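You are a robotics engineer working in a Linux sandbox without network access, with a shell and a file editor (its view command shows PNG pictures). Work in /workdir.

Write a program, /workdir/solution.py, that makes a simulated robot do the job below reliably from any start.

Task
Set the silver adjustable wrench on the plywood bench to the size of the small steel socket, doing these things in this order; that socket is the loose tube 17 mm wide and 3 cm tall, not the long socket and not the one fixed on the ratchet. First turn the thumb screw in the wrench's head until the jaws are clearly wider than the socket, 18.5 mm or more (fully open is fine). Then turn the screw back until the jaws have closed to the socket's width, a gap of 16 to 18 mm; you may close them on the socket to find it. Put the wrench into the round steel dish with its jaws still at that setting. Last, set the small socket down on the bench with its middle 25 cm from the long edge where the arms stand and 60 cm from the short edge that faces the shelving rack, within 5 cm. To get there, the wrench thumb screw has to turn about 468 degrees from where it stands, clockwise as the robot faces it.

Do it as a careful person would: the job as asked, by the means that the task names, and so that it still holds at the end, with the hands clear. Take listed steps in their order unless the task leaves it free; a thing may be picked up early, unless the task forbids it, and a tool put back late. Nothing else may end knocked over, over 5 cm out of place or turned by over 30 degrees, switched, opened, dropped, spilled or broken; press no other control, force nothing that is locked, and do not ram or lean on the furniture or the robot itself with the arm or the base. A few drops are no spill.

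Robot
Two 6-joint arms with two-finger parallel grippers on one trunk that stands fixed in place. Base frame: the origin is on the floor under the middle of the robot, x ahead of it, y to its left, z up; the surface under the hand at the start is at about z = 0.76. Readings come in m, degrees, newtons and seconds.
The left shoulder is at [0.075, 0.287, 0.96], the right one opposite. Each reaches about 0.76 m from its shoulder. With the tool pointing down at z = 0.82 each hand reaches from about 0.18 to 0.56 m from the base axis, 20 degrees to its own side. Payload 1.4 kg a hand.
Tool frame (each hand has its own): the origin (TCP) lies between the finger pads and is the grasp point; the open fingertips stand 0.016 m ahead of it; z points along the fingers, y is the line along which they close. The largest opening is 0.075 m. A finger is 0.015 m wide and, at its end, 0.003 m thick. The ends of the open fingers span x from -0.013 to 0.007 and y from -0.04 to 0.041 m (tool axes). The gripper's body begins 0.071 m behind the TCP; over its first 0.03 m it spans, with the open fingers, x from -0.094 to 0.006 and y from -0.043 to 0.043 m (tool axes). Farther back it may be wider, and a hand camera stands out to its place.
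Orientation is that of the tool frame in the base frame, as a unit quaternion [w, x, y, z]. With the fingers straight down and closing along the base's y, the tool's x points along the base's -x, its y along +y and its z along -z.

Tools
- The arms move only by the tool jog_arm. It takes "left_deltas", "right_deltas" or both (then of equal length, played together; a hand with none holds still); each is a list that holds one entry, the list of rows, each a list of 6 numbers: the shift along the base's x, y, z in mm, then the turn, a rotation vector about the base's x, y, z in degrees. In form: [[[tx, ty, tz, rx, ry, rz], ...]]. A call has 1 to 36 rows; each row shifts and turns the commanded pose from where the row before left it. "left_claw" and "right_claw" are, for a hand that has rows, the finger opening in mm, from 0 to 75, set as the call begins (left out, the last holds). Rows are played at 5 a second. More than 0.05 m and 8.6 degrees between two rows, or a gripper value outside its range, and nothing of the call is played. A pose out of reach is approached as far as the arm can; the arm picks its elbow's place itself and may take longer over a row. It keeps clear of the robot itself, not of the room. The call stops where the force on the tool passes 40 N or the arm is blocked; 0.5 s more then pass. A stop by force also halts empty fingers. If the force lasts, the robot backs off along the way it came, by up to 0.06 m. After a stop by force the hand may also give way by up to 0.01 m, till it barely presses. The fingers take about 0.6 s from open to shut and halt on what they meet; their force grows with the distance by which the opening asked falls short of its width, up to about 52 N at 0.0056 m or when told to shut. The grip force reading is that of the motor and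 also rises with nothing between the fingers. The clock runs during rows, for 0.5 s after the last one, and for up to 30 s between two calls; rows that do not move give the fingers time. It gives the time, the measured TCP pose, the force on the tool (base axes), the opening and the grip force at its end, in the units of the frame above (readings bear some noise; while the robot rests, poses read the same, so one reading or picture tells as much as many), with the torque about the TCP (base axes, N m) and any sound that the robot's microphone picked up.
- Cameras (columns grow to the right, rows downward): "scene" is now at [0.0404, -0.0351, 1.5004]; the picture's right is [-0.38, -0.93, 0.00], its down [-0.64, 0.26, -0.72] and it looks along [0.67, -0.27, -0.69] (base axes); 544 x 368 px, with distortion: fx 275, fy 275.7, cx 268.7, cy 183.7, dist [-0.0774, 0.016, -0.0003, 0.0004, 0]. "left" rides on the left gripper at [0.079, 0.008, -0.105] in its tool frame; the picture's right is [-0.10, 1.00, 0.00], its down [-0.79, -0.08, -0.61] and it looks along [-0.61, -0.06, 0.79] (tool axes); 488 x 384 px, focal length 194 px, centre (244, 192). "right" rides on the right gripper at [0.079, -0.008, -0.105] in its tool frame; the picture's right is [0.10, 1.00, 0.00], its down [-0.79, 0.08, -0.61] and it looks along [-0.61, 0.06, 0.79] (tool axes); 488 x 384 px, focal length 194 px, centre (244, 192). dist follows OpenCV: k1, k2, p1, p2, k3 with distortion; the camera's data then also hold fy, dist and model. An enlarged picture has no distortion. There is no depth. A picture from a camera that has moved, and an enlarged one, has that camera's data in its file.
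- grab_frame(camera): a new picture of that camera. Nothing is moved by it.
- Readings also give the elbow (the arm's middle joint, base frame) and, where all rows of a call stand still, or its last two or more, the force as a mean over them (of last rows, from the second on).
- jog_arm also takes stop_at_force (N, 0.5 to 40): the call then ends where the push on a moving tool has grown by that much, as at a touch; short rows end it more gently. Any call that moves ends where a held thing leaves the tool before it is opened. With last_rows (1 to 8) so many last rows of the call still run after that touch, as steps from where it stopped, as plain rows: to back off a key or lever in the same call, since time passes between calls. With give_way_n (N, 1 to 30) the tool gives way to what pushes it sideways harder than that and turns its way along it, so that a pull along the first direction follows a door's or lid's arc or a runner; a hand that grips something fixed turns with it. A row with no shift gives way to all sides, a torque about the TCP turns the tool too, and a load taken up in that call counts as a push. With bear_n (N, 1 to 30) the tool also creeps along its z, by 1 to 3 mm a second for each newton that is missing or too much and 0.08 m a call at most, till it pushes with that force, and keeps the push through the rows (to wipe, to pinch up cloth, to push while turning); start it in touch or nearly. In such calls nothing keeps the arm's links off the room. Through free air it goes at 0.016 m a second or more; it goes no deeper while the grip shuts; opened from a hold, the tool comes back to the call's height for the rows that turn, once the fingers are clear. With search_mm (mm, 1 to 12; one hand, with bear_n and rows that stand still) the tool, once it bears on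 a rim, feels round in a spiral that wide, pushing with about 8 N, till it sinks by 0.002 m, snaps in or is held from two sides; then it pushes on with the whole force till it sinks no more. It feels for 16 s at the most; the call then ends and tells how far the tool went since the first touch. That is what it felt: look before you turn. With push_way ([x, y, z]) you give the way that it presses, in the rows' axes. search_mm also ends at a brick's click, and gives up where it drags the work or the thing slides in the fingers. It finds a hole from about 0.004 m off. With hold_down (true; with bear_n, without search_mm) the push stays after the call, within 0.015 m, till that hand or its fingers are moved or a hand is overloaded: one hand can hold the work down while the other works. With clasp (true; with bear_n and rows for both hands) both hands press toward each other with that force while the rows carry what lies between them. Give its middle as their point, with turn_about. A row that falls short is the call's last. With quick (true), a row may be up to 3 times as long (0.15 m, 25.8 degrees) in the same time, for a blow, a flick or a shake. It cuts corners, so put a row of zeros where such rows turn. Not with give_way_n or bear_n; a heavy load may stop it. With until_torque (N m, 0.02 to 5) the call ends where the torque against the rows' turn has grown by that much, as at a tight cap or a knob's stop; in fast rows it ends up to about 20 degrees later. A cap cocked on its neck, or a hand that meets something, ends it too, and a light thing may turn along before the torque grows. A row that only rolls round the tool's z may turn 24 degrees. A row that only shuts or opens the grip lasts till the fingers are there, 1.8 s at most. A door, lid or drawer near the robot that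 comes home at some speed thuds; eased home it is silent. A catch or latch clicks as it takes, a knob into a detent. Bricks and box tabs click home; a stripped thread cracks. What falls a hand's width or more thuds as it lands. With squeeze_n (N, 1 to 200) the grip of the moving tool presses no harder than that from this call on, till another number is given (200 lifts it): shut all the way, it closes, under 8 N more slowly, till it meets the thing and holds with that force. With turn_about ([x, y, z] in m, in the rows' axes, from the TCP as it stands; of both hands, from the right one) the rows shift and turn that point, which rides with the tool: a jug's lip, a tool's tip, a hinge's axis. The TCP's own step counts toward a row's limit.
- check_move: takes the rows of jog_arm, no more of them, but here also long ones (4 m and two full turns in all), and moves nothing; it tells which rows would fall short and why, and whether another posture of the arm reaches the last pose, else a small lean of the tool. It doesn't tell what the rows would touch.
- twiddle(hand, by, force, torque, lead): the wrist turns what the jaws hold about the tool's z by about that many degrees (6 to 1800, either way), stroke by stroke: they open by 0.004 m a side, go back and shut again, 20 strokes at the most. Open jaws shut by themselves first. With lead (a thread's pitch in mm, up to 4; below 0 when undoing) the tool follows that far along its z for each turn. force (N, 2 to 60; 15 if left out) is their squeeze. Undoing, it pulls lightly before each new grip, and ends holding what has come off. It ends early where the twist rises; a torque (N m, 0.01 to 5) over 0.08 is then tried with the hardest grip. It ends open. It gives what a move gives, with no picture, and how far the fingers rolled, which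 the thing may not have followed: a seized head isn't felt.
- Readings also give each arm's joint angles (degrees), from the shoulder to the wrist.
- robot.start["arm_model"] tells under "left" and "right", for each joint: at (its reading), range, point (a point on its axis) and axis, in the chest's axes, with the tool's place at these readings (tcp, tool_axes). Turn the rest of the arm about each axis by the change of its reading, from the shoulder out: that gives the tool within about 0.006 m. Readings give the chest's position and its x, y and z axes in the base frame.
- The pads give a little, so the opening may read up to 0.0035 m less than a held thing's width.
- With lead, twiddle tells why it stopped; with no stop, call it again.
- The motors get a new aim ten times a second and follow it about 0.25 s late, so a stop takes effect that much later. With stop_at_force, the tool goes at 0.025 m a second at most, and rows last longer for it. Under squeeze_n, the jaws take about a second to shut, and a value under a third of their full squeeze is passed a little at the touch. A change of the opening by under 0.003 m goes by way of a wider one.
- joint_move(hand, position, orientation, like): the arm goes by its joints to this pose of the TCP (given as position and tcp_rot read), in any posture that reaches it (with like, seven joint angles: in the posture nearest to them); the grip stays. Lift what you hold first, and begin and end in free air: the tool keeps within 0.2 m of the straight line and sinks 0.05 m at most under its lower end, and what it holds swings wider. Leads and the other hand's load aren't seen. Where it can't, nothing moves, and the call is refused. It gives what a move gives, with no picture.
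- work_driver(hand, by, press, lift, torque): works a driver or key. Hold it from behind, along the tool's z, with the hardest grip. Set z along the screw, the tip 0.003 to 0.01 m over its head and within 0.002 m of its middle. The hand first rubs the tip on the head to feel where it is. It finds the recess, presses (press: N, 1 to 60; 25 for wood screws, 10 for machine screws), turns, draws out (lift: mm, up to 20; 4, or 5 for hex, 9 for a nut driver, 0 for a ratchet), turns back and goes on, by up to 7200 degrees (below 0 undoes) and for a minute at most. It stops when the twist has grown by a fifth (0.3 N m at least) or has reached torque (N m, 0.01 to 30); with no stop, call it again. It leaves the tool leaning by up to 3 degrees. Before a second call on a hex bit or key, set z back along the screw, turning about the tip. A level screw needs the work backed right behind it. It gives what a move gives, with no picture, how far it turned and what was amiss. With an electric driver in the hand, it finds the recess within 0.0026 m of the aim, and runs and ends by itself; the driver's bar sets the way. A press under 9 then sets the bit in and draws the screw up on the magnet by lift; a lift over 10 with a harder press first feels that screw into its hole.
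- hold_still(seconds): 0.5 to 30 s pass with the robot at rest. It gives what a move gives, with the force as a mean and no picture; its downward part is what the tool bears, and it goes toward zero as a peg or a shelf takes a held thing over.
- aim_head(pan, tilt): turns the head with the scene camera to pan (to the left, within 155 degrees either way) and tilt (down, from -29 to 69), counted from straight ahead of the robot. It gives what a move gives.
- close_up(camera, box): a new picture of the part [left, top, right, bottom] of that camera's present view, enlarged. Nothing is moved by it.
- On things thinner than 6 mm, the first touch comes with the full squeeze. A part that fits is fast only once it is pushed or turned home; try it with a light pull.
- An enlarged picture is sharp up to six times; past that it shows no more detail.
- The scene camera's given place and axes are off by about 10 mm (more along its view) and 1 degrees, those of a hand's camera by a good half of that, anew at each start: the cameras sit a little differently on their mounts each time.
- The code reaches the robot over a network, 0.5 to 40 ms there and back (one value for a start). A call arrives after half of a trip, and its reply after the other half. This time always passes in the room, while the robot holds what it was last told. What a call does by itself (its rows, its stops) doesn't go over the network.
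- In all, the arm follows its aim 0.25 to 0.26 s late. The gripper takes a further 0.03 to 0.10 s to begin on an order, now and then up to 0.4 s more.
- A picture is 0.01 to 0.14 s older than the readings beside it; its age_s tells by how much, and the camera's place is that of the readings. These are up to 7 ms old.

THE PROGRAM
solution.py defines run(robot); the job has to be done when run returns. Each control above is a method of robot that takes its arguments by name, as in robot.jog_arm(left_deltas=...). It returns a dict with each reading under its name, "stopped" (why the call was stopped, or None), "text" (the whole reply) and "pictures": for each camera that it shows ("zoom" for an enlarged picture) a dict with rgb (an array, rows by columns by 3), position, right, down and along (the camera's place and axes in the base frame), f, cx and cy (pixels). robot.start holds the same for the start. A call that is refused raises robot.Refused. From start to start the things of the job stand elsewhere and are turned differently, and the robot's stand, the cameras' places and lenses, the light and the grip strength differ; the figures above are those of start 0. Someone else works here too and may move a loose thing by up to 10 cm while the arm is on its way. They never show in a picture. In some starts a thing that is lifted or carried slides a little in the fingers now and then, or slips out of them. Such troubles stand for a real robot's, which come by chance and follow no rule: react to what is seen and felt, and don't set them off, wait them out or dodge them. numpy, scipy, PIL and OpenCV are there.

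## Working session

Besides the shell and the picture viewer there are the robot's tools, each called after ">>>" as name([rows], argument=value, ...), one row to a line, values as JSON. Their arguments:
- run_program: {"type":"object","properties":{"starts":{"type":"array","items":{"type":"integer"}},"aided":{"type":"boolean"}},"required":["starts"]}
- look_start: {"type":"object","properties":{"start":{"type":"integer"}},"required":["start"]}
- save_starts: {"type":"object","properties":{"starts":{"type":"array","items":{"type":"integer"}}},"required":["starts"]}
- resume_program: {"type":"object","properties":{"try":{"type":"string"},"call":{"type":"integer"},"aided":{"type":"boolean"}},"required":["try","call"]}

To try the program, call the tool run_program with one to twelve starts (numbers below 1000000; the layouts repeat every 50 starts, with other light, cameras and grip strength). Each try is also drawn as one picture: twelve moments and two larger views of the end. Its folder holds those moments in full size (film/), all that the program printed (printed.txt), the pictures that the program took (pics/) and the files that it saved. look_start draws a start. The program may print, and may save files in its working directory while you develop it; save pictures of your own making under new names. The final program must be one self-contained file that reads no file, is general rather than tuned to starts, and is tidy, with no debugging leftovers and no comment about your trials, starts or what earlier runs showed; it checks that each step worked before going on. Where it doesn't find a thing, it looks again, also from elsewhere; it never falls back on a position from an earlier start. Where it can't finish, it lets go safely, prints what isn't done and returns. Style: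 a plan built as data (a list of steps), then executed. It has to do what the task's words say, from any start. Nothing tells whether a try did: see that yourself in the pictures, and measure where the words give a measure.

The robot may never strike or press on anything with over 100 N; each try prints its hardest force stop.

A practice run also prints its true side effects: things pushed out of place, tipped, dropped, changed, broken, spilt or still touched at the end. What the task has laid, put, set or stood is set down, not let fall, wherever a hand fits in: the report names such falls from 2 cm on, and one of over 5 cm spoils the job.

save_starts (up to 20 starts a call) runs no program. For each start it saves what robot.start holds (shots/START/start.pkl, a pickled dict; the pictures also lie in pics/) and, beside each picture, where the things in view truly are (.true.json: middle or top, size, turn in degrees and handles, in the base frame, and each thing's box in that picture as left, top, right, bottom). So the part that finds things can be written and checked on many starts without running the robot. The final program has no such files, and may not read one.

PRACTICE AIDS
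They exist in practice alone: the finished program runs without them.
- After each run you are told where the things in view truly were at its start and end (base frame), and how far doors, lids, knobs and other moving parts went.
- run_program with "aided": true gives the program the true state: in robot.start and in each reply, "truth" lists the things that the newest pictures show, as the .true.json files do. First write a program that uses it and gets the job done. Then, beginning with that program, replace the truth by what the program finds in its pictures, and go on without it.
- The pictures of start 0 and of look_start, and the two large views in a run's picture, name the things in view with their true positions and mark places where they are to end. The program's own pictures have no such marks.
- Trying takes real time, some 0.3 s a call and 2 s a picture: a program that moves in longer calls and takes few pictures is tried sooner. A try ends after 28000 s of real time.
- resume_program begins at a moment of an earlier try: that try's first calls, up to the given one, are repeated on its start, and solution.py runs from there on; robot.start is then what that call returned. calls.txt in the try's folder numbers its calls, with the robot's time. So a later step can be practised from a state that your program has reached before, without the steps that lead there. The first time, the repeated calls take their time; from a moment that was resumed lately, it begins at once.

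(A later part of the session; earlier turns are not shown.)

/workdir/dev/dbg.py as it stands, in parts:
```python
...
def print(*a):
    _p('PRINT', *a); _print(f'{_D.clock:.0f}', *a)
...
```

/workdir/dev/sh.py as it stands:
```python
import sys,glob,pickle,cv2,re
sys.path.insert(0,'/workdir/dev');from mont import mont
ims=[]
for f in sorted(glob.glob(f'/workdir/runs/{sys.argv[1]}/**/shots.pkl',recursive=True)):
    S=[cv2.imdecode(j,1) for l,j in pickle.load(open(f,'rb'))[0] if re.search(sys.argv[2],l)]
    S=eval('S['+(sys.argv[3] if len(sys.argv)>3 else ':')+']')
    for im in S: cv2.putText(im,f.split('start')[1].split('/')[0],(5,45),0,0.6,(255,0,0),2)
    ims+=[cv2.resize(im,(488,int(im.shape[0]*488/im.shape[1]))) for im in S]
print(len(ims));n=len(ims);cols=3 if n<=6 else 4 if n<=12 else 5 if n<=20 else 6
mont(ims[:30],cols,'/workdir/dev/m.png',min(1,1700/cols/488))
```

```bash
cd /workdir; cut -c1-400 runs/013_start151/log.txt | head -60
```

```text
   2.5 #2 fingers to 0.045 0.0451 at [312.  123.3 994. ] aim [-0.2 -0.2  0. ]
   2.5 #3 fingers left True [-4.9  0.6 -4. ]
   5.1 #5 fingers to 0.045 0.045 at [260.8 -82.2 992.9] aim [-0.1  0.   0.1]
   5.1 #6 fingers right True [ 1.4 -0.5  5. ]
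  16.7 #13 scan dish 0.82 0.98 [ 589.5 -173.3  759.8] err [-3.5 18.7 -0.2] 
  16.7 #13 scan wrench 1.00 0.97 [454.2  49.4 760. ] err [-8.4 15.9  0. ] yaw 1.5 gap 15.55 true 15.65
  16.7 #13 scan socket 1.00 1.00 [539.2 -57.2 759.9] err [-6.8 17.8 -0.1] 
  16.7 #13 leg wrench left [421.6  55.3 776. ] p0 y-15 -> [339.   80.8 776. ] p0 y-64 last
  23.2 #15 look wrench 0.90 0.94 [462.9  28.1 759.9] err [ 0.3 -5.5 -0.1] yaw 5.4 gap 15.39 true 15.65
  24.7 #17 look wrench 0.93 0.93 [462.5  29.5 756.4] err [-0.1 -4.  -3.6] yaw 5.8 gap 16.07 true 15.65
  31.9 #25 fingers to 0.0 0.0143 at [431.9  34.  775.9] aim [-14.6   0.8 -26.1]
  31.9 #25 leg wrench left [430.3  33.9 776. ] p0 y-15 -> [339.   80.8 776. ] p0 y-64 last
  41.6 #34 touch 28.0>29.5 24.0>25.8 20.0>21.8 16.0>19.2 12.0>18.9 8.0>18.5 [-2.0, 0.1, 6.2]
  43.3 #35 fingers to 0.04 0.0401 at [342.8  80.  775.8] aim [-3.8  0.8 -7.8]
  52.4 #39 scan dish 1.00 0.97 [ 598.  -195.1  759.7] err [ 5.  -3.1 -0.3] 
  52.4 #39 scan wrench 0.93 1.00 [360.7  51.9 760.1] err [-0.6 -6.8  0.1] yaw 2.1 gap 16.09 true 15.65
  52.4 #39 scan socket 1.00 1.00 [547.9 -78.6 759.9] err [ 1.9 -3.6 -0.1] 
  59.8 #41 look wrench 1.00 0.98 [353.8  62.8 761.1] err [-7.5  4.1  1.1] yaw -1.1 gap 16.10 true 15.65
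  61.4 #43 look wrench 0.98 0.98 [353.8  61.3 758.9] err [-7.4  2.6 -1.1] yaw -1.3 gap 16.30 true 15.65
  62.5 #45 inspect wrench 0.58 0.99 [357.5  62.2 758.4] err [-3.8  3.5 -1.6] yaw -2.0 gap 16.39 true 15.65
  69.6 #52   stroke -1 se[ 2.4  2.2 -6.4]>[ 2.8  0.2 -5.9] se[ 2.4  3.1 -6.4]>[ 3.   1.  -5.8] st[ 1.9  2.7 13.1]>[ 2.3  1.1 -4.4] st[ 1.9 -4.2 13.3]>[ 2.2 -1.5 -4.2] st[ 1.8 -7.5 13.3]>[ 2.1 -3.2 -4.2] st[ 1.8 -9.1 13.4]>[ 2.2 -5.2 -3.7] st[ 2.4  3.1 -6.4]>[ 3.3 -0.5 -7.7] mount [ 1.6 -0.3  5. ]
  69.6 #53 inspect wrench 0.60 0.99 [356.   62.1 758.9] err [-5.3  3.4 -1.1] yaw -1.5 gap 16.78 true 16.04
  79.9 #63   stroke -1 se[ 1.4  4.7 -5.9]>[ 0.6  2.5 -9.6] se[ 1.4  3.3 -2.3]>[ 0.6  2.1 -6.8] se[ 1.4  2.3 -2.3]>[ 0.9  1.7 -6.7] se[ 1.4  1.6 -2.3]>[ 0.9  1.7 -6.7] se[ 1.4  0.9 -2.3]>[ 1.   1.2 -6.6] st[ 1.   0.6 13. ]>[-1.1  3.3 -2.7] st[ 0.9 -8.6 13.3]>[-1.   1.3 -2.3] st[  0.9 -14.7  13.4]>[-1.2  0.2 -2.6] st[  0.9 -19.7  13.5]>[-1.7 -5.8 -2.4] st[ 1.4  0.9 -2.3]>[ 0.9  1.1 -6.3] mount [ 1.6
  79.9 #64 inspect wrench 0.58 1.00 [361.7  55.  759.2] err [-5.6  3.3 -0.8] yaw -1.3 gap 16.15 true 15.70
  88.9 #74   stroke -1 se[ 2.4 -0.2 -1.8]>[ 0.6  6.6 -3.1] se[ 3.6 -6.7 -4.7]>[ 2.2 -2.5 -3.1] se[ 3.6 -4.1 -7.6]>[ 3.5 -2.4 -4.1] se[ 2.  -1.6 -9.5]>[  0.5  -1.1 -11.8] se[ 3.3 -0.5 -3.6]>[ 2.   0.2 -5.7] st[ 2.9 -1.  13. ]>[ 0.4 -0.1 -2.2] st[ 2.9 -6.7 13.1]>[ 0.2 -2.5 -2.1] st[ 2.9 -9.  13.1]>[ 0.3 -2.9 -2. ] st[  2.9 -11.   13.2]>[ 0.3 -3.  -1.9] st[ 3.3 -0.5 -3.6]>[ 1.5 -2.5 -7.2] mount [ 1.5
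  88.9 #75 inspect wrench 0.62 0.97 [364.4  50.5 758.8] err [-5.9  2.8 -1.2] yaw -1.6 gap 16.33 true 15.65
  99.5 #86   stroke -1 se[ 2.5  2.8 -3.9]>[ 0.4  2.4 -7.5] se[ 3.9  1.2 -3.9]>[ 1.3  1.7 -5.3] se[ 3.9  0.3 -3.9]>[ 1.4  1.7 -5.2] se[ 3.9 -0.6 -3.9]>[ 1.4  0.  -5. ] se[ 3.9  0.2 -3.9]>[ 1.3  1.3 -5.3] se[ 3.9 -0.3 -3.9]>[ 1.4  0.8 -5.2] st[ 3.4 -0.9 13.1]>[ 0.6  0.6 -3.6] st[ 3.3 -7.3 13.2]>[ 0.7 -0.6 -3.5] st[  3.3 -11.5  13.2]>[ 0.7 -2.6 -3.5] st[  3.3 -13.7  13.2]>[ 0.7 -3.2 -3.9] st[ 3.9 -0.
  99.5 #87 inspect wrench 0.60 0.99 [364.9  50.1 758.6] err [-5.3  3.4 -1.4] yaw -1.8 gap 16.82 true 16.06
 107.7 #95   stroke -1 se[ 2.2  2.8 -4. ]>[ 1.   1.6 -6.6] se[ 2.2  2.3 -4. ]>[ 0.9  1.6 -6.6] se[ 2.2  1.7 -4. ]>[ 0.8  1.3 -6.7] st[ 1.6  1.3 13.1]>[-1.8  2.1 -4.1] st[ 1.6 -6.6 13.3]>[-1.9 -0.8 -3.5] st[  1.5 -10.5  13.3]>[-1.9 -1.5 -3.9] st[  1.5 -13.9  13.4]>[-2.2 -2.4 -4. ] st[ 2.2  1.7 -4. ]>[ 0.5  1.2 -7.5] mount [ 1.6 -0.2  5. ]
 107.7 #96 inspect wrench 0.60 0.98 [365.4  49.6 758.1] err [-4.9  3.9 -1.9] yaw -1.5 gap 17.03 true 16.38
 115.6 #103   stroke -1 se[ 3.8  1.3 -2.5]>[ 0.2  1.4 -5.8] se[ 5.7  0.5 -2.5]>[ 0.6  1.1 -5.8] st[ 5.3  0.2 13.1]>[ 0.1  3.8 -2.8] st[ 5.3 -9.4 13.4]>[-0.   1.1 -3. ] st[  5.2 -15.3  13.5]>[-0.1 -0.  -2.9] st[  5.2 -20.1  13.6]>[-0.1 -7.4 -3.1] st[ 5.7  0.5 -2.5]>[ 5.3 -0.4 -4.4] mount [ 1.6 -0.3  5. ]
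 115.6 #104 inspect wrench 0.50 0.99 [373.1  39.9 758.5] err [-6.2  3.2 -1.5] yaw -1.5 gap 16.33 true 15.93
 121.6 #110   stroke -1 se[ 1.6  0.6 -4. ]>[ 0.5  4.3 -6.7] se[ 1.6 -4.1 -4. ]>[ 0.2 -1.7 -7.3] se[ 1.6 -2.7 -4. ]>[-0.3 -0.7 -7.2] st[ 1.4 -3.3 12.9]>[-0.6 -1.3 -3.9] st[ 1.3 -7.7 13. ]>[-0.6 -3.6 -3.8] st[ 1.6 -2.7 -4. ]>[ 0.6 -2.8 -7. ] mount [ 1.6 -0.3  5. ]
 121.6 #111 inspect wrench 0.60 0.98 [375.   39.4 758.4] err [-4.2  2.7 -1.6] yaw -2.1 gap 16.86 true 16.08
 128.1 #117   stroke -1 se[ 1.9  0.7 -4. ]>[ 1.   0.4 -6.8] st[ 1.4  0.3 13.1]>[-1.   0.3 -3.6] st[ 1.3 -5.8 13.2]>[-1.3 -2.  -4. ] st[ 1.3 -8.6 13.2]>[-1.1 -2.5 -3.8] st[  1.2 -10.8  13.2]>[-1.2 -4.6 -3.8] st[ 1.9  0.7 -4. ]>[ 0.4 -0.4 -5.4] mount [ 1.7 -0.1  5. ]
 128.1 #118 inspect wrench 0.59 0.99 [374.   40.4 758.3] err [-5.3  3.7 -1.7] yaw -1.9 gap 17.09 true 16.33
 136.8 #126   stroke -1 se[ 1.8  2.1 -4.1]>[ 0.   2.6 -5. ] se[ 3.4  0.4 -4.1]>[-0.6  2.1 -5.3] se[ 5.6 -0.8 -4.1]>[-0.2  1.  -5. ] st[ 5.  -1.2 13.1]>[-0.8  3.2 -2.6] st[  4.9 -10.2  13.3]>[-0.8  1.1 -2.3] st[  4.9 -16.1  13.4]>[-0.7  0.3 -2.3] st[  4.8 -21.2  13.5]>[-0.5 -7.  -2.6] st[ 5.6 -0.8 -4.1]>[ 3.8 -0.3 -5.8] mount [ 1.7 -0.2  5. ]
 136.8 #127 inspect wrench 0.51 0.98 [380.5  27.2 759.4] err [-6.2  2.7 -0.6] yaw -1.7 gap 16.26 true 16.03
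 146.2 #137   stroke -1 se[ 3.  -0.5 -2.8]>[-0.   5.6 -1.8] se[ 4.2 -6.1 -6.9]>[ 4.9 -1.8 -2.3] se[  0.5  -4.3 -10.6]>[ -0.4  -1.8 -12.1] se[ 2.1 -2.5 -4.5]>[ 0.6 -1.1 -6.3] se[ 2.1 -1.5 -4.5]>[ 1.3  0.5 -6.3] st[ 1.5 -1.9 13. ]>[-1.8 -0.4 -1. ] st[ 1.4 -7.3 13.1]>[-1.8 -2.2 -1. ] st[  1.3 -10.   13.1]>[-1.8 -2.4 -1. ] st[  1.3 -12.4  13.2]>[-1.8 -2.7 -1.1] st[ 2.1 -1.5 -4.5]>[ 1.9 -4.  -3.8] moun
 146.2 #138 inspect wrench 0.63 0.97 [382.6  21.3 758.2] err [-4.4  3.1 -1.8] yaw -1.4 gap 16.77 true 16.05
 156.0 #147   stroke -1 se[ 2.4  3.5 -5.6]>[-0.6  1.9 -5.1] se[ 5.2  2.6 -5.6]>[ 0.4  1.8 -5. ] se[ 7.1  1.8 -5.6]>[ 1.8  1.5 -4.8] se[ 7.1  1.2 -5.6]>[ 1.9  1.3 -4.8] st[ 6.5  0.7 13.2]>[ 0.6  3.3 -2.1] st[ 6.1 -8.4 13.4]>[ 0.8  1.8 -1.8] st[  5.9 -15.   13.5]>[ 0.8  0.6 -2. ] st[  5.7 -20.3  13.6]>[ 1.  -4.4 -2. ] st[ 7.1  1.2 -5.6]>[ 7.2  0.4 -5.2] mount [ 1.5 -0.3  5. ]
 156.0 #148 inspect wrench 0.46 0.98 [389.5   9.1 759.5] err [-5.5  2.9 -0.5] yaw -0.5 gap 15.85 true 15.67
 164.0 #155   stroke -1 se[ 1.7  1.  -6.3]>[ 0.2  4.  -7.9] se[ 3.2 -2.8 -4.5]>[ 1.5 -0.1 -5.3] st[ 2.8 -3.5 13. ]>[-0.3  1.6 -0.6] st[  2.7 -10.9  13. ]>[-0.4  0.9 -0.8] st[  2.6 -16.6  13.1]>[-0.3 -0.3 -0.7] st[  2.5 -21.1  13.1]>[-0.3 -7.9 -0.7] st[ 3.2 -2.8 -4.5]>[ 2.2 -3.3 -4.4] mount [ 1.6 -0.3  5. ]
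 164.0 #156 inspect wrench 0.54 0.98 [397.7   1.9 758.4] err [-4.9  3.4 -1.6] yaw -0.9 gap 15.85 true 15.35
 172.3 #165   stroke -1 se[ 3.9  0.3 -5.2]>[ 2.6  3.9 -4.8] se[ 3.9 -3.7 -5.2]>[ 3.3 -1.6 -5. ] se[ 2.3 -2.3 -5.2]>[ 0.9 -1.1 -6.9] se[ 2.3 -1.4 -5.2]>[ 0.1 -0.7 -6.6] se[ 4.  -0.8 -5.2]>[ 2.1  0.  -4.3] st[ 3.9 -1.7 15. ]>[ 1.2 -0.2 -3. ] st[ 3.8 -7.2 15. ]>[ 1.2 -2.1 -2.7] st[  3.8 -10.   15. ]>[ 1.5 -3.9 -3. ] st[ 4.  -0.8 -5.2]>[ 3.5 -2.4 -4.9] mount [ 1.5 -0.3  5. ]
 172.3 #166 inspect wrench 0.58 1.00 [398.1   1.6 758. ] err [-4.5  3.2 -2. ] yaw -1.3 gap 16.20 true 15.53
 179.8 #173   stroke -1 se[ 2.   2.1 -5.5]>[ 1.3  1.4 -7.2] se[ 2.   1.4 -5.5]>[ 1.4  1.  -7.1] st[ 1.6  0.7 15.1]>[ 0.7  0.8 -3.4] st[ 1.5 -5.9 15.1]>[ 0.8 -1.5 -3.1] st[ 1.4 -9.2 15.2]>[ 0.8 -1.9 -3. ] st[  1.4 -12.1  15.2]>[ 0.5 -2.3 -3.3] st[ 2.   1.4 -5.5]>[ 1.7  0.9 -5.1] mount [ 1.6 -0.3  5. ]
 179.8 #174 inspect wrench 0.58 0.99 [398.3   1.9 757.9] err [-4.3  3.5 -2.1] yaw -1.4 gap 16.37 true 15.66
 185.1 #179   stroke -1 st[ 2.   0.6 15.1]>[ 1.4 -0.  -3.3] st[ 1.9 -5.2 15.2]>[ 1.8 -2.7 -3.3] st[ 1.9 -7.3 15.2]>[ 1.8 -3.  -3.3] st[ 1.8 -9.2 15.2]>[ 2.  -3.2 -3. ] st[ 2.5  1.2 -5.5]>[ 2.2 -0.1 -6.9] mount [ 1.7 -0.2  5. ]
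 185.1 #180 inspect wrench 0.58 0.98 [397.9   2.3 758.4] err [-4.8  3.9 -1.6] yaw -1.3 gap 16.42 true 15.82
 192.6 #186   stroke -1 se[ 2.3  2.7 -5.1]>[ 2.   1.6 -6.3] st[ 1.9  2.1 17.1]>[ 0.7  4.3 -1.2] st[ 1.7 -8.1 17.2]>[ 0.7  0.9 -1.1] st[  1.6 -13.8  17.3]>[ 0.7  0.2 -1. ] st[  1.5 -18.8  17.4]>[ 0.8 -4.5 -1.3] st[ 2.3  2.7 -5.1]>[ 0.6  2.2 -6.9] mount [ 1.7 -0.   5. ]
 192.6 #187 inspect wrench 0.56 0.99 [404.4  -4.7 758.2] err [-4.2  3.8 -1.8] yaw -0.8 gap 15.86 true 15.47
 201.9 #197   stroke -1 se[ 1.6  0.5 -4.9]>[ 0.8  3.9 -6.4] se[ 1.6 -3.3 -4.9]>[ 0.5 -1.3 -6.5] se[ 1.6 -2.  -4.9]>[ 0.5 -0.6 -6.2] se[ 1.6 -1.4 -4.9]>[ 0.6 -0.5 -6.2] se[ 1.6 -0.8 -4.9]>[ 0.4  0.4 -6.5] st[ 1.6 -1.7 16.9]>[-1.8 -0.4 -2.7] st[ 1.6 -7.1 16.9]>[-1.5 -2.2 -2.8] st[ 1.6 -9.7 16.9]>[-1.5 -2.7 -2.7] st[  1.6 -11.8  16.9]>[-1.5 -3.2 -2.8] st[ 1.6 -0.8 -4.9]>[ 0.4 -1.5 -4.5] mount [ 1.6 -
 201.9 #198 inspect wrench 0.59 0.97 [405.3  -4.9 757.2] err [-3.4  3.7 -2.8] yaw -1.5 gap 16.28 true 15.55
 208.6 #204   stroke -1 se[ 2.6  1.6 -5.8]>[ 1.2  0.9 -5.5] st[ 2.3  1.  17.1]>[ 0.1  1.4 -3.4] st[ 2.1 -6.2 17.2]>[ 0.5 -1.3 -3.5] st[ 2.  -9.7 17.3]>[ 0.5 -1.7 -3.4] st[  2.  -12.8  17.3]>[ 0.3 -2.3 -3.4] st[ 2.6  1.6 -5.8]>[ 0.9  1.7 -6.7] mount [ 1.7 -0.1  5. ]
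 208.6 #205 inspect wrench 0.58 0.97 [405.2  -4.9 757.3] err [-4.5  3.7 -2.7] yaw -1.5 gap 16.24 true 15.53
 217.1 #212   stroke -1 se[ 2.6  0.7 -5.7]>[ 2.   1.6 -5.8] se[ 2.6 -0.1 -5.7]>[ 2.   0.9 -5.9] st[ 2.2 -0.8 19. ]>[ 0.5  2.2 -2. ] st[ 2.  -8.8 19.2]>[ 0.6  1.1 -1.8] st[  1.9 -14.7  19.3]>[ 0.6  0.2 -1.9] st[  1.8 -19.7  19.4]>[ 0.5 -4.  -2.1] st[ 2.6 -0.1 -5.7]>[ 0.8 -0.9 -5.3] mount [ 1.7 -0.1  5. ]
 217.1 #213 inspect wrench 0.54 0.99 [412.  -12.7 757.7] err [-3.6  2.8 -2.3] yaw -0.7 gap 15.54 true 15.15
 225.1 #220   stroke -1 se[ 3.2  1.2 -4.9]>[ 1.1  6.2 -3.1] se[ 3.2 -4.6 -7.8]>[ 3.2  0.4 -3.1] st[ 3.2 -5.7 18.8]>[ 1.9  0.4 -1.6] st[  3.2 -12.   18.8]>[ 1.7 -0.6 -1.6] st[  3.2 -16.2  18.8]>[ 1.9 -1.1 -1.5] st[  3.2 -19.9  18.8]>[ 1.6 -2.9 -1.4] st[ 3.2 -4.6 -7.8]>[ 3.5 -6.9 -3.3] mount [ 1.6 -0.2  5. ]
 225.1 #221 inspect wrench 0.51 0.97 [420.5 -22.6 757.3] err [-4.2  2.9 -2.7] yaw -0.8 gap 15.42 true 14.87
```

```bash
cd /workdir; cut -c1-400 runs/013_start155/log.txt | head -20; cut -c1-400 runs/013_start193/log.txt | sed -n 14,44p
```

```text
   2.5 #2 fingers to 0.045 0.0453 at [306.8 136.2 994.7] aim [-0.1 -0.2  0. ]
   2.5 #3 fingers left True [-0.7  0.7  3.9]
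   5.1 #5 fingers to 0.045 0.045 at [ 294.4 -156.3  993.4] aim [-0.1  0.   0. ]
   5.1 #6 fingers right True [ 3.5 -6.7  9.1]
  15.4 #13 scan dish 1.00 0.99 [ 466.2 -181.1  760.7] err [15.2  8.9  0.7] 
  15.4 #13 scan wrench 1.00 0.99 [649.4   2.9 760.3] err [14.4 10.7  0.3] yaw 2.2 gap 16.33 true 15.65
  15.4 #13 scan socket 1.00 1.00 [524.3 -11.7 759.9] err [14.3  9.3 -0.1] 
  15.4 #13 leg wrench left [619.9  65.3 779. ] p29 y-74 -> [418.8  30.7 779. ] p29 y-85 last
  23.3 #15 look wrench NOT FOUND 0.93 0.24
  23.3 #16 look wrench NOT FOUND 0.43 0.95
  23.3 #16 PRINT Setback while trying to open the jaws: the wrench is not where it was
  24.4 #17 >> stopped in row 1 (left hand): the force on the tool passed its limit at 40 N (the readings are from after the stop); the commanded pose is now the measured one ['stops so far: 1, the hardest at 40 N', 'stopped in row 1 (left hand): the force on the tool passed its limit at 40 N (the readings are from after the stop); the commanded pose is now the measured one']
  24.4 #17 PRINT Traceback (most recent call last):
  File "solution.py", line 958, in run
    step.action(job, *step.arguments)
    ~~~~~~~~~~~^^^^^^^^^^^^^^^^^^^^^^
  File "solution.py", line 862, in set_jaws
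    arm = self.lay_out_wrench()
  File "solution.py", line 841, in lay_out_wrench
    self.move("wrench", goals)
  36.4 #29 leg wrench left [519.4  49.3 776.8] p10 y49 -> [428.9 392.1 776.8] p10 y76 last
  48.5 #38 touch 28.8>30.4 24.8>28.1 20.8>23.4 16.8>20.4 12.8>20.0 8.8>18.9 [-1.4, -0.8, 4.1]
  50.3 #39 fingers to 0.04 0.0405 at [427.8 393.2 777.5] aim [ 1.1 -1.1 -8.7]
  56.5 #43 scan dish 1.00 1.00 [ 359.8 -104.1  761.5] err [ 6.8 -6.1  1.5] 
  56.5 #43 scan wrench NOT FOUND 0.59 0.59
  56.5 #44 scan wrench NOT FOUND 0.90 0.00
  56.5 #45 scan wrench 0.81 1.00 [429.3 350.9 760.1] err [ 7.1 -4.9  0.1] yaw 1.9 gap 16.16 true 15.65
  56.5 #45 scan socket 1.00 1.00 [544.3 -83.  759.9] err [ 8.3 -6.  -0.1] 
  62.0 #47 look wrench 1.00 0.99 [428.6 352.9 753.5] err [ 6.3 -2.9 -6.5] yaw 3.9 gap 15.93 true 15.65
  64.1 #50 look wrench 0.97 0.99 [427.1 356.1 751.8] err [ 4.8  0.3 -8.2] yaw 4.4 gap 16.28 true 15.65
  65.9 #53 inspect wrench 0.61 0.99 [428.3 357.6 751.1] err [ 7.   1.8 -8.9] yaw 4.7 gap 16.15 true 15.76
  76.6 #65   stroke -1 se[ 6.7  1.9 -0.2]>[-1.  -1.9 -7.9] se[9.4 4.6 1.7]>[-0.7 -1.1 -7.8] se[11.9  6.5  3.5]>[-0.5 -0.7 -7.8] se[14.2  8.   5.4]>[-0.2 -0.4 -7.9] se[16.2  9.3  7.2]>[-0.1 -0.1 -7.7] se[18.  10.1  7.2]>[-0.   0.1 -7.7] se[19.8 10.8  7.2]>[ 0.2  0.6 -7.7] st[20.  11.  11.9]>[ 0.2  0.6 -7.3] st[20.   4.6 11.9]>[ 0.2 -1.4 -7.2] st[20.   1.2 11.9]>[ 0.5 -2.2 -7.4] st[20.  -1.4 11.9]>[
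  76.6 #66 inspect wrench 0.61 0.99 [428.  360.  751.5] err [ 6.7  4.2 -8.5] yaw 4.5 gap 15.84 true 15.77
  85.2 #75   stroke -1 se[19.9 10.9  7.6]>[ 0.8 -1.4 -7.5] se[19.9 13.   7.6]>[ 1.  -0.7 -7.6] se[19.9 14.4  7.6]>[ 1.1  0.2 -7.4] se[19.9 15.   7.6]>[ 1.2  0.4 -7.4] st[20.1 15.1 11.5]>[ 1.1  0.4 -7. ] st[20.1  8.9 11.6]>[ 1.2 -0.3 -7.1] st[20.1  4.4 11.6]>[ 1.5 -2.3 -6.9] st[20.1  1.9 11.6]>[ 1.6 -2.7 -6.9] st[19.9 15.   7.6]>[ 1.7  0.8 -7.6] mount [-2.3 -8.4  3.4]
  85.2 #76 inspect wrench 0.61 1.00 [426.3 362.1 751.3] err [ 6.   4.3 -8.7] yaw 4.3 gap 15.82 true 15.77
  91.5 #82   stroke -1 se[18.7 14.9  7.4]>[ 1.1  0.8 -7.7] st[18.9 15.2 13.5]>[ 1.   1.  -7.2] st[18.9  8.4 13.6]>[ 1.   0.  -7.3] st[18.9  3.6 13.6]>[ 1.  -1.9 -6.8] st[18.9  0.6 13.6]>[ 1.1 -2.3 -6.8] st[18.7 14.9  7.4]>[ 1.5  2.  -7.8] mount [-2.3 -8.4  3.4]
  91.5 #83 inspect wrench 0.59 1.00 [424.3 365.7 751.4] err [ 7.1  3.9 -8.6] yaw 4.4 gap 15.79 true 15.77
  97.9 #89   stroke -1 se[17.3 13.5  7.8]>[ 0.9  0.5 -7.7] st[17.7 13.8 15.6]>[ 0.5  0.8 -6.8] st[17.7  7.2 15.7]>[ 0.7 -0.6 -6.9] st[17.7  3.  15.7]>[ 0.9 -2.1 -6.8] st[17.7  0.3 15.7]>[ 0.9 -2.4 -6.8] st[17.3 13.5  7.8]>[ 1.1  1.1 -7.8] mount [-2.3 -8.4  3.4]
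  97.9 #90 inspect wrench 0.60 0.99 [423.1 368.6 751. ] err [ 6.8  3.8 -9. ] yaw 4.4 gap 15.74 true 15.78
 105.2 #97   stroke -1 se[16.6 13.   9.5]>[ 0.4 -1.  -7.6] se[16.6 14.5  9.5]>[ 0.8  0.4 -7.8] st[16.9 14.9 17.5]>[ 0.6  0.5 -7. ] st[16.9  8.6 17.6]>[ 0.5 -0.3 -7. ] st[16.9  4.2 17.7]>[ 0.6 -2.4 -6.9] st[16.9  1.7 17.7]>[ 0.6 -2.9 -6.9] st[16.6 14.5  9.5]>[ 0.7  0.6 -7.6] mount [-2.3 -8.3  3.4]
 105.2 #98 inspect wrench 0.60 0.99 [422.3 370.8 750.9] err [ 7.1  4.  -9.1] yaw 4.6 gap 15.70 true 15.78
 112.5 #105   stroke -1 se[16.1 14.6  9.4]>[ 0.3 -1.2 -7.7] se[16.1 16.4  9.4]>[ 0.8  0.9 -8.2] st[16.6 16.8 19.4]>[ 0.9  1.3 -7.2] st[16.7  9.8 19.5]>[ 0.8  0.4 -7.1] st[16.7  4.6 19.5]>[ 0.8 -1.6 -7. ] st[16.7  1.4 19.6]>[ 0.6 -2.4 -7.2] st[16.1 16.4  9.4]>[ 1.1  1.3 -8.1] mount [-2.3 -8.3  3.4]
 112.5 #106 inspect wrench 0.60 1.00 [421.1 373.7 751.1] err [ 6.8  4.9 -8.9] yaw 4.6 gap 15.70 true 15.78
 124.1 #119   stroke -1 se[15.5 15.5  9.8]>[ 1.2  1.5 -7.8] se[14.1 14.5  9.8]>[ 1.3  1.3 -7.7] se[12.7 13.7  9.8]>[ 1.2  1.2 -7.5] se[11.3 13.   9.8]>[ 1.1  1.2 -7.5] se[10.  12.2  9.8]>[ 1.   1.1 -7.5] se[10.  11.5  9.8]>[ 0.9  1.1 -7.4] se[10.  10.9  9.8]>[ 0.9  1.  -7.4] se[10.  10.3  9.8]>[ 0.9  1.1 -7.4] st[10.6 10.9 22. ]>[ 0.6  1.2 -6.7] st[10.7  3.9 22.1]>[ 0.5 -1.2 -6.5] st[10.7  0.3 22.
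 124.1 #120 inspect wrench 0.60 0.99 [419.4 377.  750.9] err [ 6.5  4.4 -9.1] yaw 4.1 gap 15.91 true 15.78
 134.4 #131   stroke -1 se[ 9.1  9.8 10. ]>[-0.2 -1.6 -7.7] se[ 9.1 12.  10. ]>[-0.1 -0.9 -7.8] se[ 9.1 13.5 11.9]>[-0.1 -0.6 -7.6] se[ 9.1 14.7 11.9]>[-0.2 -0.4 -7.5] se[ 9.1 15.7 11.9]>[-0.3 -0.1 -7.7] se[ 9.1 16.4 11.9]>[-0.1  0.3 -7.6] st[ 9.5 16.8 22. ]>[-0.3  0.6 -6.8] st[ 9.6 10.4 22. ]>[-0.  -0.2 -6.8] st[ 9.6  5.8 22. ]>[-0.  -1.8 -6.8] st[ 9.6  2.8 22. ]>[ 0.  -2.4 -6.7] st[ 9.1 16.4 11.
 134.4 #132 inspect wrench 0.61 0.99 [418.5 379.3 751.2] err [ 6.6  4.7 -8.8] yaw 4.1 gap 15.72 true 15.78
 141.1 #138   stroke -1 se[ 8.6 16.4 12.1]>[-0.3  0.2 -7.5] st[ 9.  16.9 21.9]>[-0.5  0.5 -6.5] st[ 9.1 10.6 22. ]>[-0.5 -0.3 -6.5] st[ 9.2  6.1 22. ]>[-0.4 -2.1 -6.5] st[ 9.2  3.4 22. ]>[-0.5 -2.5 -6.5] st[ 8.6 16.4 12.1]>[-0.4  0.5 -7.5] mount [-2.3 -8.2  3.4]
 141.1 #139 inspect wrench 0.61 0.99 [418.1 381.4 751.1] err [ 6.2  4.8 -8.9] yaw 4.3 gap 15.74 true 15.78
 147.7 #145   stroke -1 se[ 8.6 16.4 12.2]>[-0.4  0.1 -7.4] st[ 9.  16.9 22.9]>[-0.5  0.3 -6.5] st[ 9.1 10.8 23. ]>[-0.4 -0.5 -6.3] st[ 9.2  6.4 23. ]>[-0.4 -2.1 -6.5] st[ 9.2  3.7 23.1]>[-0.4 -2.6 -6.4] st[ 8.6 16.4 12.2]>[-0.3  0.1 -7.5] mount [-2.3 -8.2  3.4]
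 147.7 #146 inspect wrench 0.61 0.99 [417.5 383.2 751.3] err [ 6.6  4.6 -8.7] yaw 4.4 gap 15.71 true 15.78
```

```bash
cd /workdir; ls runs | sed 's/_start.*//' | uniq -c; ls runs | tr '\n' ' '; echo; for d in runs/00[3-9]* runs/010*; do echo $d $(wc -l < $d/calls.txt); done | head -40; python3 - <<'E'
import json
t=json.load(open('/workdir/shots/8/pics/000_left.true.json'))
t=t if isinstance(t,list) else t.get('things',t)
for x in t:
    if 'wrench' in x['name']: print(x)
import glob
for f in glob.glob('/workdir/shots/*/pics/*.true.json'):
    t=json.load(open(f)); t=t if isinstance(t,list) else t.get('things',t)
    for x in t:
        if 'thumb' in x['name']: print(f,x); raise SystemExit
E
```

```text
      1 002
      1 005
      1 006
      1 007
      1 008
      1 009
      1 010
     12 011
      1 012
     12 013
002_start1 005_start4 006_start8 007_start29 008_start29 009_start29 010_start29 011_start0 011_start1 011_start104 011_start107 011_start110 011_start113 011_start122 011_start126 011_start131 011_start135 011_start2 011_start3 012_start8 013_start122 013_start150 013_start151 013_start153 013_start155 013_start159 013_start161 013_start166 013_start171 013_start180 013_start193 013_start199 
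runs/005_start4 18
runs/006_start8 37
runs/007_start29 12
runs/008_start29 28
runs/009_start29 95
runs/010_start29 72
{'name': 'wrench thumb screw', 'centre': [0.416, -0.057, 0.765], 'handles': [[0.416, -0.057, 0.765]], 'moves': 'turns', 'axis': [0.52, 0.85, 0.0], 'pivot': [0.416, -0.057, 0.765], 'now': 1657.1, 'shut_open': [0.0, 2276.0]}
{'name': 'adjustable wrench', 'centre': [0.393, -0.025, 0.765], 'size': [0.152, 0.041, 0.011], 'yaw': -56.0, 'tilt': 1, 'foot_top_z': [0.757, 0.772], 'box': [172, 162, 226, 203]}
{'name': 'wrench sliding jaw', 'centre': [0.434, -0.066, 0.766], 'moves': 'slides', 'axis': [0.52, 0.85, 0.0], 'now': 0.0157, 'shut_open': [0.0, 0.022]}
/workdir/shots/23/pics/000_scene.true.json {'name': 'wrench thumb screw', 'centre': [0.29, 0.014, 0.765], 'handles': [[0.29, 0.014, 0.765]], 'moves': 'turns', 'axis': [0.95, 0.3, 0.0], 'pivot': [0.29, 0.014, 0.765], 'now': 1657.1, 'shut_open': [0.0, 2276.0]}
```

```bash
cd /workdir; python3 dev/sh.py '013_start1[59][13]' inspect '0:12:4'
```

```text
9
```

View /workdir/dev/m.png

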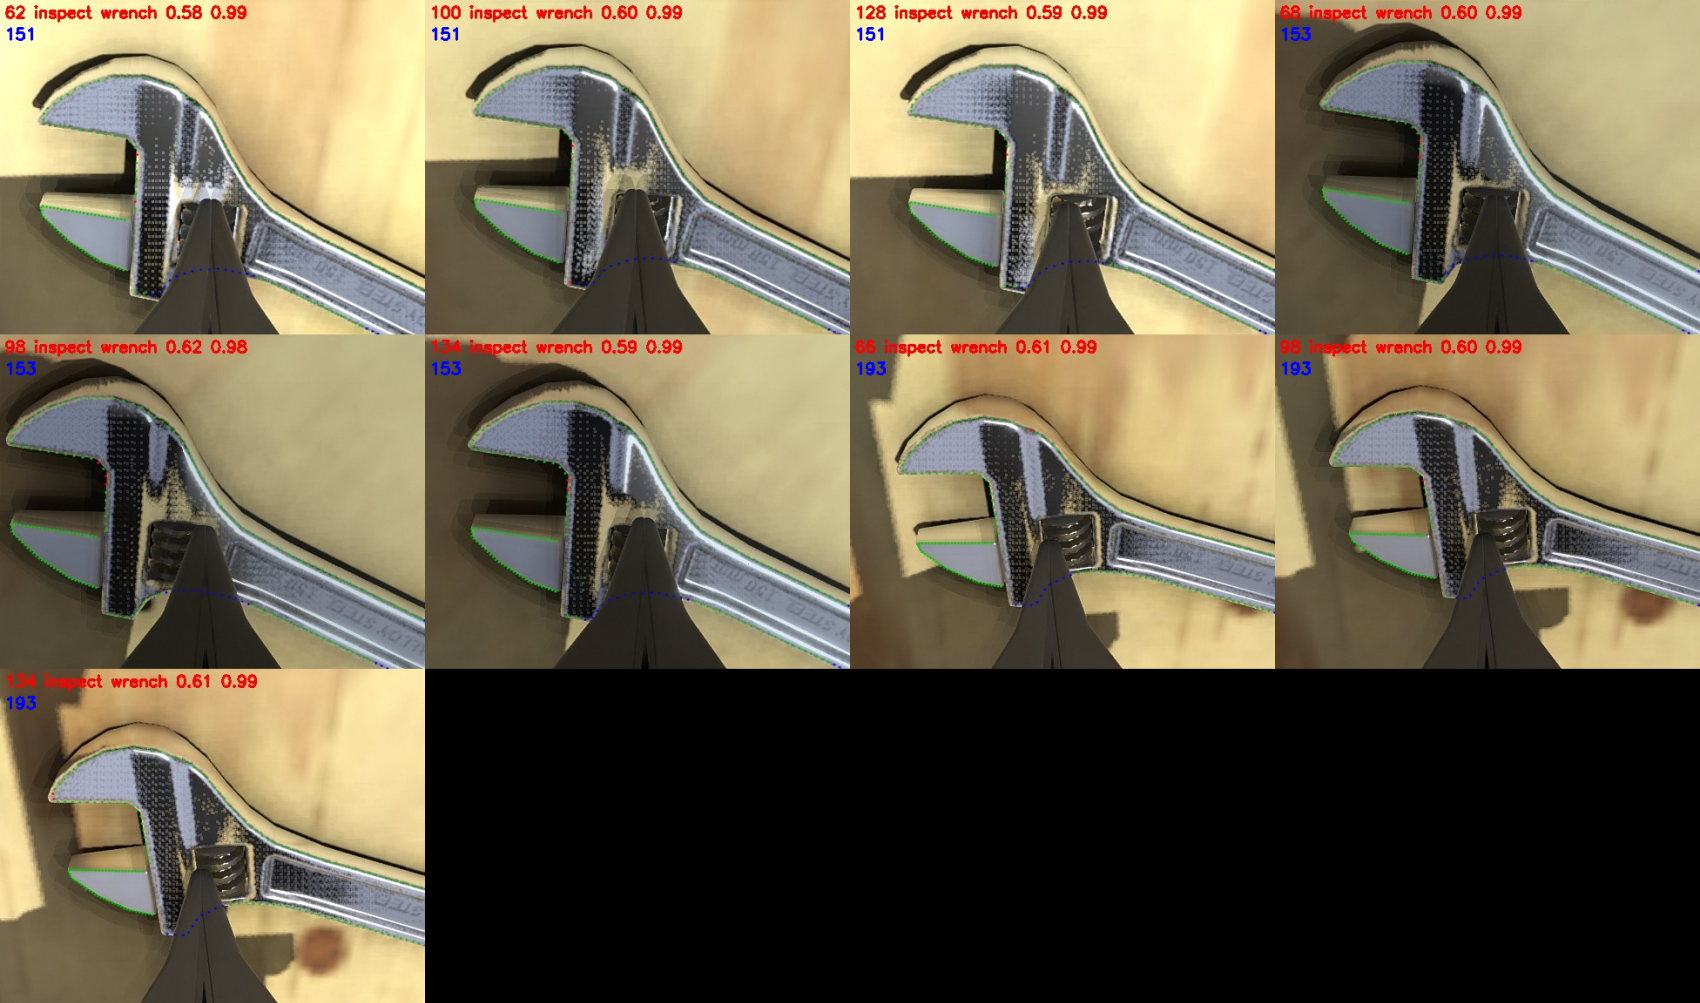

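```bash
cd /workdir; sed -n '/^def run/,$p' runs/010_start29/solution.py | head -120; cut -c1-220 runs/010_start29/printed.txt | head -60
```

```text
def run(robot):
    r=R(robot)
    K=Kin(robot.start,'right')
    robot.aim_head(pan=-8,tilt=62)
    RR=rv([0,0,25])@DOWN
    T=np.array([0.3772,-0.0447,0.7861])
    r.go('left',[0.25,0.25,0.95])
    r.go('right',T+[0,0,0.06],RR,claw=0)
    r.go('right',T+[0,0,0.01],RR)
    Y=np.array([-0.42,0.91,0]);X=np.array([0.91,0.42,0]);Z=np.array([0,0,1.])
    B=np.array([X,Y,Z])
    z=lambda: zoom(robot,'right',w=41,c=(244,175))
    def show(tag):
        P,Q=r.pose('right'); c=r.cmd['right'][0]
        print(tag,'t %.1f'%r.last['clock'],'cmd',np.round(B@(c-T)*1000,1),'P',np.round(B@(P-T)*1000,1),'F',np.round(B@r.last['right_contact_force'],1),r.tr())
    def jog(rows):
        rows=[list(map(float,x))+[0,0,0] for x in rows]
        r.last=robot.jog_arm(right_deltas=[rows]); r.cmd['right'][0]=r.cmd['right'][0]+np.sum(rows,0)[:3]/1000
    def servo(t):
        for i in range(8):
            e=np.array(t)-B@(r.pose('right')[0]-T)*1000
            if np.abs(e/[1,0.5,1]).max()<1: break
            jog([e@B/2]*2)
        show('servo%d'%i)
    z()
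    for y0,s,dz in ((4,-1,14),(5,-1,20),(-4,1,14),(-4,1,20)):
        servo([0,y0,4]); 
        c=B@(r.cmd['right'][0]-T)*1000
        jog([(-Z*(c[2]+dz)-X*(c[0]+3))/3]*3); show('down'); z()
        for i in range(7):
            jog([Y*s*1]*2); show('slide')
        z()
        jog([Z*(dz+10)/3+X*1.5]*3); show('up')
left t 3.2 cmd [0.25 0.25 0.95] err mm [ 1.  -0.4 -0.2] rot [0.4579 0.228  0.2312] F [4.7, -2.3, 1.9] open 0.0748 None []
right t 5.5 cmd [ 0.3772 -0.0447  0.8461] err mm [-0.6 -1.   4. ] rot [ 0.2733 -0.1741 -0.2903] F [0.9, 0.7, -0.7] open 0.0 None []
right t 6.4 cmd [ 0.3772 -0.0447  0.7961] err mm [3.  1.7 6.9] rot [ 0.621  -0.6838 -0.2903] F [-1.3, -0.4, 1.3] open 0.0 None []
servo4 t 10.2 cmd [-0.5  4.8  0.7] P [0.2 4.1 3. ] F [-5.3 -2.   0.6] (([0.375, -0.017, 0.765], -90.0, 1), 1657.1, 0.0157)
down t 11.3 cmd [ -3.    4.8 -14. ] P [ 2.7  6.9 -1.5] F [ 2.3 -0.4  4.6] (([0.375, -0.017, 0.765], -90.0, 1), 1635.9, 0.0154)
slide t 12.3 cmd [ -3.    2.8 -14. ] P [ 3.1  5.7 -1.3] F [5.7 1.8 4.8] (([0.375, -0.017, 0.765], -90.0, 1), 1635.7, 0.0154)
slide t 13.2 cmd [ -3.    0.8 -14. ] P [ 3.2  4.7 -1.6] F [3.  1.5 4.5] (([0.375, -0.017, 0.765], -90.0, 1), 1635.7, 0.0154)
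slide t 14.2 cmd [ -3.   -1.2 -14. ] P [ 3.2  4.5 -1.6] F [3.9 2.1 5.4] (([0.375, -0.017, 0.765], -90.0, 1), 1635.6, 0.0154)
slide t 15.1 cmd [ -3.   -3.2 -14. ] P [ 2.9  3.9 -1.8] F [4.8 2.9 5.1] (([0.375, -0.017, 0.765], -90.0, 1), 1635.4, 0.0154)
slide t 16.0 cmd [ -3.   -5.3 -14. ] P [ 2.8  3.5 -2. ] F [2.  2.2 4.8] (([0.375, -0.017, 0.765], -90.0, 1), 1635.3, 0.0154)
slide t 17.0 cmd [ -3.   -7.3 -14. ] P [ 3.2  3.1 -1.7] F [5.4 3.6 4.6] (([0.375, -0.017, 0.765], -90.0, 1), 1635.1, 0.0154)
slide t 17.9 cmd [ -3.   -9.3 -14. ] P [ 2.8  2.6 -1.8] F [-1.   1.6  6.2] (([0.375, -0.017, 0.765], -90.0, 1), 1635.0, 0.0154)
up t 19.1 cmd [ 1.5 -9.3 10. ] P [-0.3 -7.4  8.7] F [-3.3 -0.7 -0.2] (([0.375, -0.019, 0.765], -90.0, 1), 1640.3, 0.0155)
servo6 t 24.7 cmd [1.2 4.1 4.5] P [0.2 5.1 4.9] F [-3.5 -0.5 -0.1] (([0.375, -0.019, 0.765], -90.0, 1), 1640.3, 0.0155)
down t 25.9 cmd [ -3.    4.1 -20. ] P [ 4.4  6.7 -2.1] F [4.3 0.5 7.3] (([0.375, -0.019, 0.765], -90.0, 1), 1640.3, 0.0155)
slide t 26.9 cmd [ -3.    2.1 -20. ] P [ 4.8  4.7 -2.3] F [4.5 0.7 8.4] (([0.375, -0.019, 0.765], -90.0, 1), 1640.3, 0.0155)
slide t 27.8 cmd [ -3.    0.1 -20. ] P [ 4.8  4.9 -2. ] F [5.4 1.8 6.8] (([0.375, -0.019, 0.765], -90.0, 1), 1640.3, 0.0155)
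slide t 28.7 cmd [ -3.   -1.9 -20. ] P [ 4.8  4.5 -2.1] F [4.6 2.8 6.8] (([0.375, -0.019, 0.765], -90.0, 1), 1640.3, 0.0155)
slide t 29.7 cmd [ -3.   -3.9 -20. ] P [ 4.7  4.5 -2.4] F [4.8 2.5 7.7] (([0.375, -0.019, 0.765], -90.0, 1), 1640.3, 0.0155)
slide t 30.7 cmd [ -3.   -5.9 -20. ] P [ 4.7  3.9 -2.5] F [-0.5  2.1  5.9] (([0.375, -0.019, 0.765], -90.0, 1), 1640.3, 0.0155)
slide t 31.6 cmd [ -3.   -7.9 -20. ] P [ 4.8  3.2 -2.2] F [6.2 2.3 7.1] (([0.375, -0.019, 0.765], -90.0, 1), 1640.3, 0.0155)
slide t 32.6 cmd [ -3.   -9.9 -20. ] P [ 4.8  3.  -2.3] F [5.5 3.2 7.3] (([0.375, -0.02, 0.765], -90.0, 1), 1640.3, 0.0155)
up t 33.8 cmd [ 1.5 -9.9 10. ] P [-1.3 -7.6  5.9] F [-2.8 -0.6 -2. ] (([0.375, -0.023, 0.765], -91.0, 1), 1642.8, 0.0155)
servo5 t 38.6 cmd [ 1.1 -4.2  5.3] P [ 0.1 -4.   4.3] F [-3.8 -1.2 -0.6] (([0.375, -0.023, 0.765], -91.0, 1), 1642.8, 0.0155)
down t 39.7 cmd [ -3.   -4.2 -14. ] P [ 2.3 -2.9 -0.5] F [3.4 0.2 5.5] (([0.375, -0.023, 0.765], -91.0, 1), 1639.9, 0.0155)
slide t 40.7 cmd [ -3.   -2.2 -14. ] P [ 2.3 -1.6 -0.6] F [3.2 1.  4.3] (([0.375, -0.023, 0.765], -91.0, 1), 1625.4, 0.0154)
slide t 41.6 cmd [ -3.   -0.2 -14. ] P [ 2.1  0.6 -1.9] F [1.9 0.  4.5] (([0.375, -0.023, 0.765], -91.0, 1), 1594.2, 0.0151)
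slide t 42.5 cmd [ -3.    1.8 -14. ] P [ 2.  1. -2.] F [-1.4 -1.4  4.5] (([0.375, -0.023, 0.765], -91.0, 1), 1594.2, 0.0151)
slide t 43.5 cmd [ -3.    3.8 -14. ] P [ 2.   1.4 -1.8] F [-0.6 -0.9  4.7] (([0.375, -0.023, 0.765], -91.0, 1), 1594.2, 0.0151)
slide t 44.4 cmd [ -3.    5.8 -14. ] P [ 2.   1.9 -1.9] F [ 0.4 -1.5  4.7] (([0.375, -0.023, 0.765], -91.0, 1), 1594.2, 0.0151)
slide t 45.4 cmd [ -3.    7.8 -14. ] P [ 2.   2.3 -1.8] F [-0.9 -1.8  5.1] (([0.375, -0.023, 0.765], -91.0, 1), 1594.2, 0.0151)
slide t 46.3 cmd [ -3.    9.9 -14. ] P [ 1.7  3.2 -1.6] F [-3.5 -3.1  3.6] (([0.375, -0.023, 0.765], -91.0, 1), 1594.2, 0.0151)
up t 47.5 cmd [ 1.5  9.9 10. ] P [ 3.1  6.6 11.4] F [-3.8 -1.6 -0.3] (([0.375, -0.023, 0.765], -91.0, 1), 1594.2, 0.0151)
servo7 t 55.0 cmd [-2.  -2.7  3.7] P [-2.  -4.6  1.6] F [ 4.1  0.8 -0.6] (([0.375, -0.023, 0.765], -91.0, 1), 1594.2, 0.0151)
down t 56.1 cmd [ -3.   -2.7 -20. ] P [-0.9 -0.9 -2.3] F [4.1 1.3 8. ] (([0.375, -0.023, 0.765], -91.0, 1), 1537.8, 0.0145)
slide t 57.1 cmd [ -3.   -0.7 -20. ] P [-1.2  0.3 -2. ] F [ 4.3 -0.1  7.1] (([0.375, -0.023, 0.765], -91.0, 1), 1537.8, 0.0145)
slide t 58.0 cmd [ -3.    1.3 -20. ] P [-1.3  0.7 -2. ] F [-0.2  0.2  6.6] (([0.375, -0.023, 0.765], -91.0, 1), 1537.8, 0.0145)
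slide t 59.0 cmd [ -3.    3.3 -20. ] P [-1.6  0.8 -2.3] F [ 0.7 -1.6  6.6] (([0.375, -0.023, 0.765], -91.0, 1), 1537.8, 0.0145)
slide t 59.9 cmd [ -3.    5.3 -20. ] P [-1.7  1.5 -2.4] F [-4.  -3.7  6.7] (([0.375, -0.023, 0.765], -91.0, 1), 1537.7, 0.0145)
slide t 60.9 cmd [ -3.    7.3 -20. ] P [-1.5  2.1 -2. ] F [-1.9 -1.9  6. ] (([0.375, -0.023, 0.765], -91.0, 1), 1537.7, 0.0145)
slide t 61.8 cmd [ -3.    9.3 -20. ] P [-1.4  2.4 -2. ] F [-4.3 -2.3  7.3] (([0.375, -0.023, 0.765], -91.0, 1), 1537.7, 0.0145)
slide t 62.7 cmd [ -3.   11.3 -20. ] P [-1.6  2.8 -2.2] F [-5.4 -3.9  6.9] (([0.375, -0.023, 0.765], -91.0, 1), 1537.7, 0.0145)
up t 63.9 cmd [ 1.5 11.3 10. ] P [2.1 4.7 9.9] F [-4.3 -1.3 -1.5] (([0.375, -0.023, 0.765], -91.0, 1), 1537.7, 0.0145)
```

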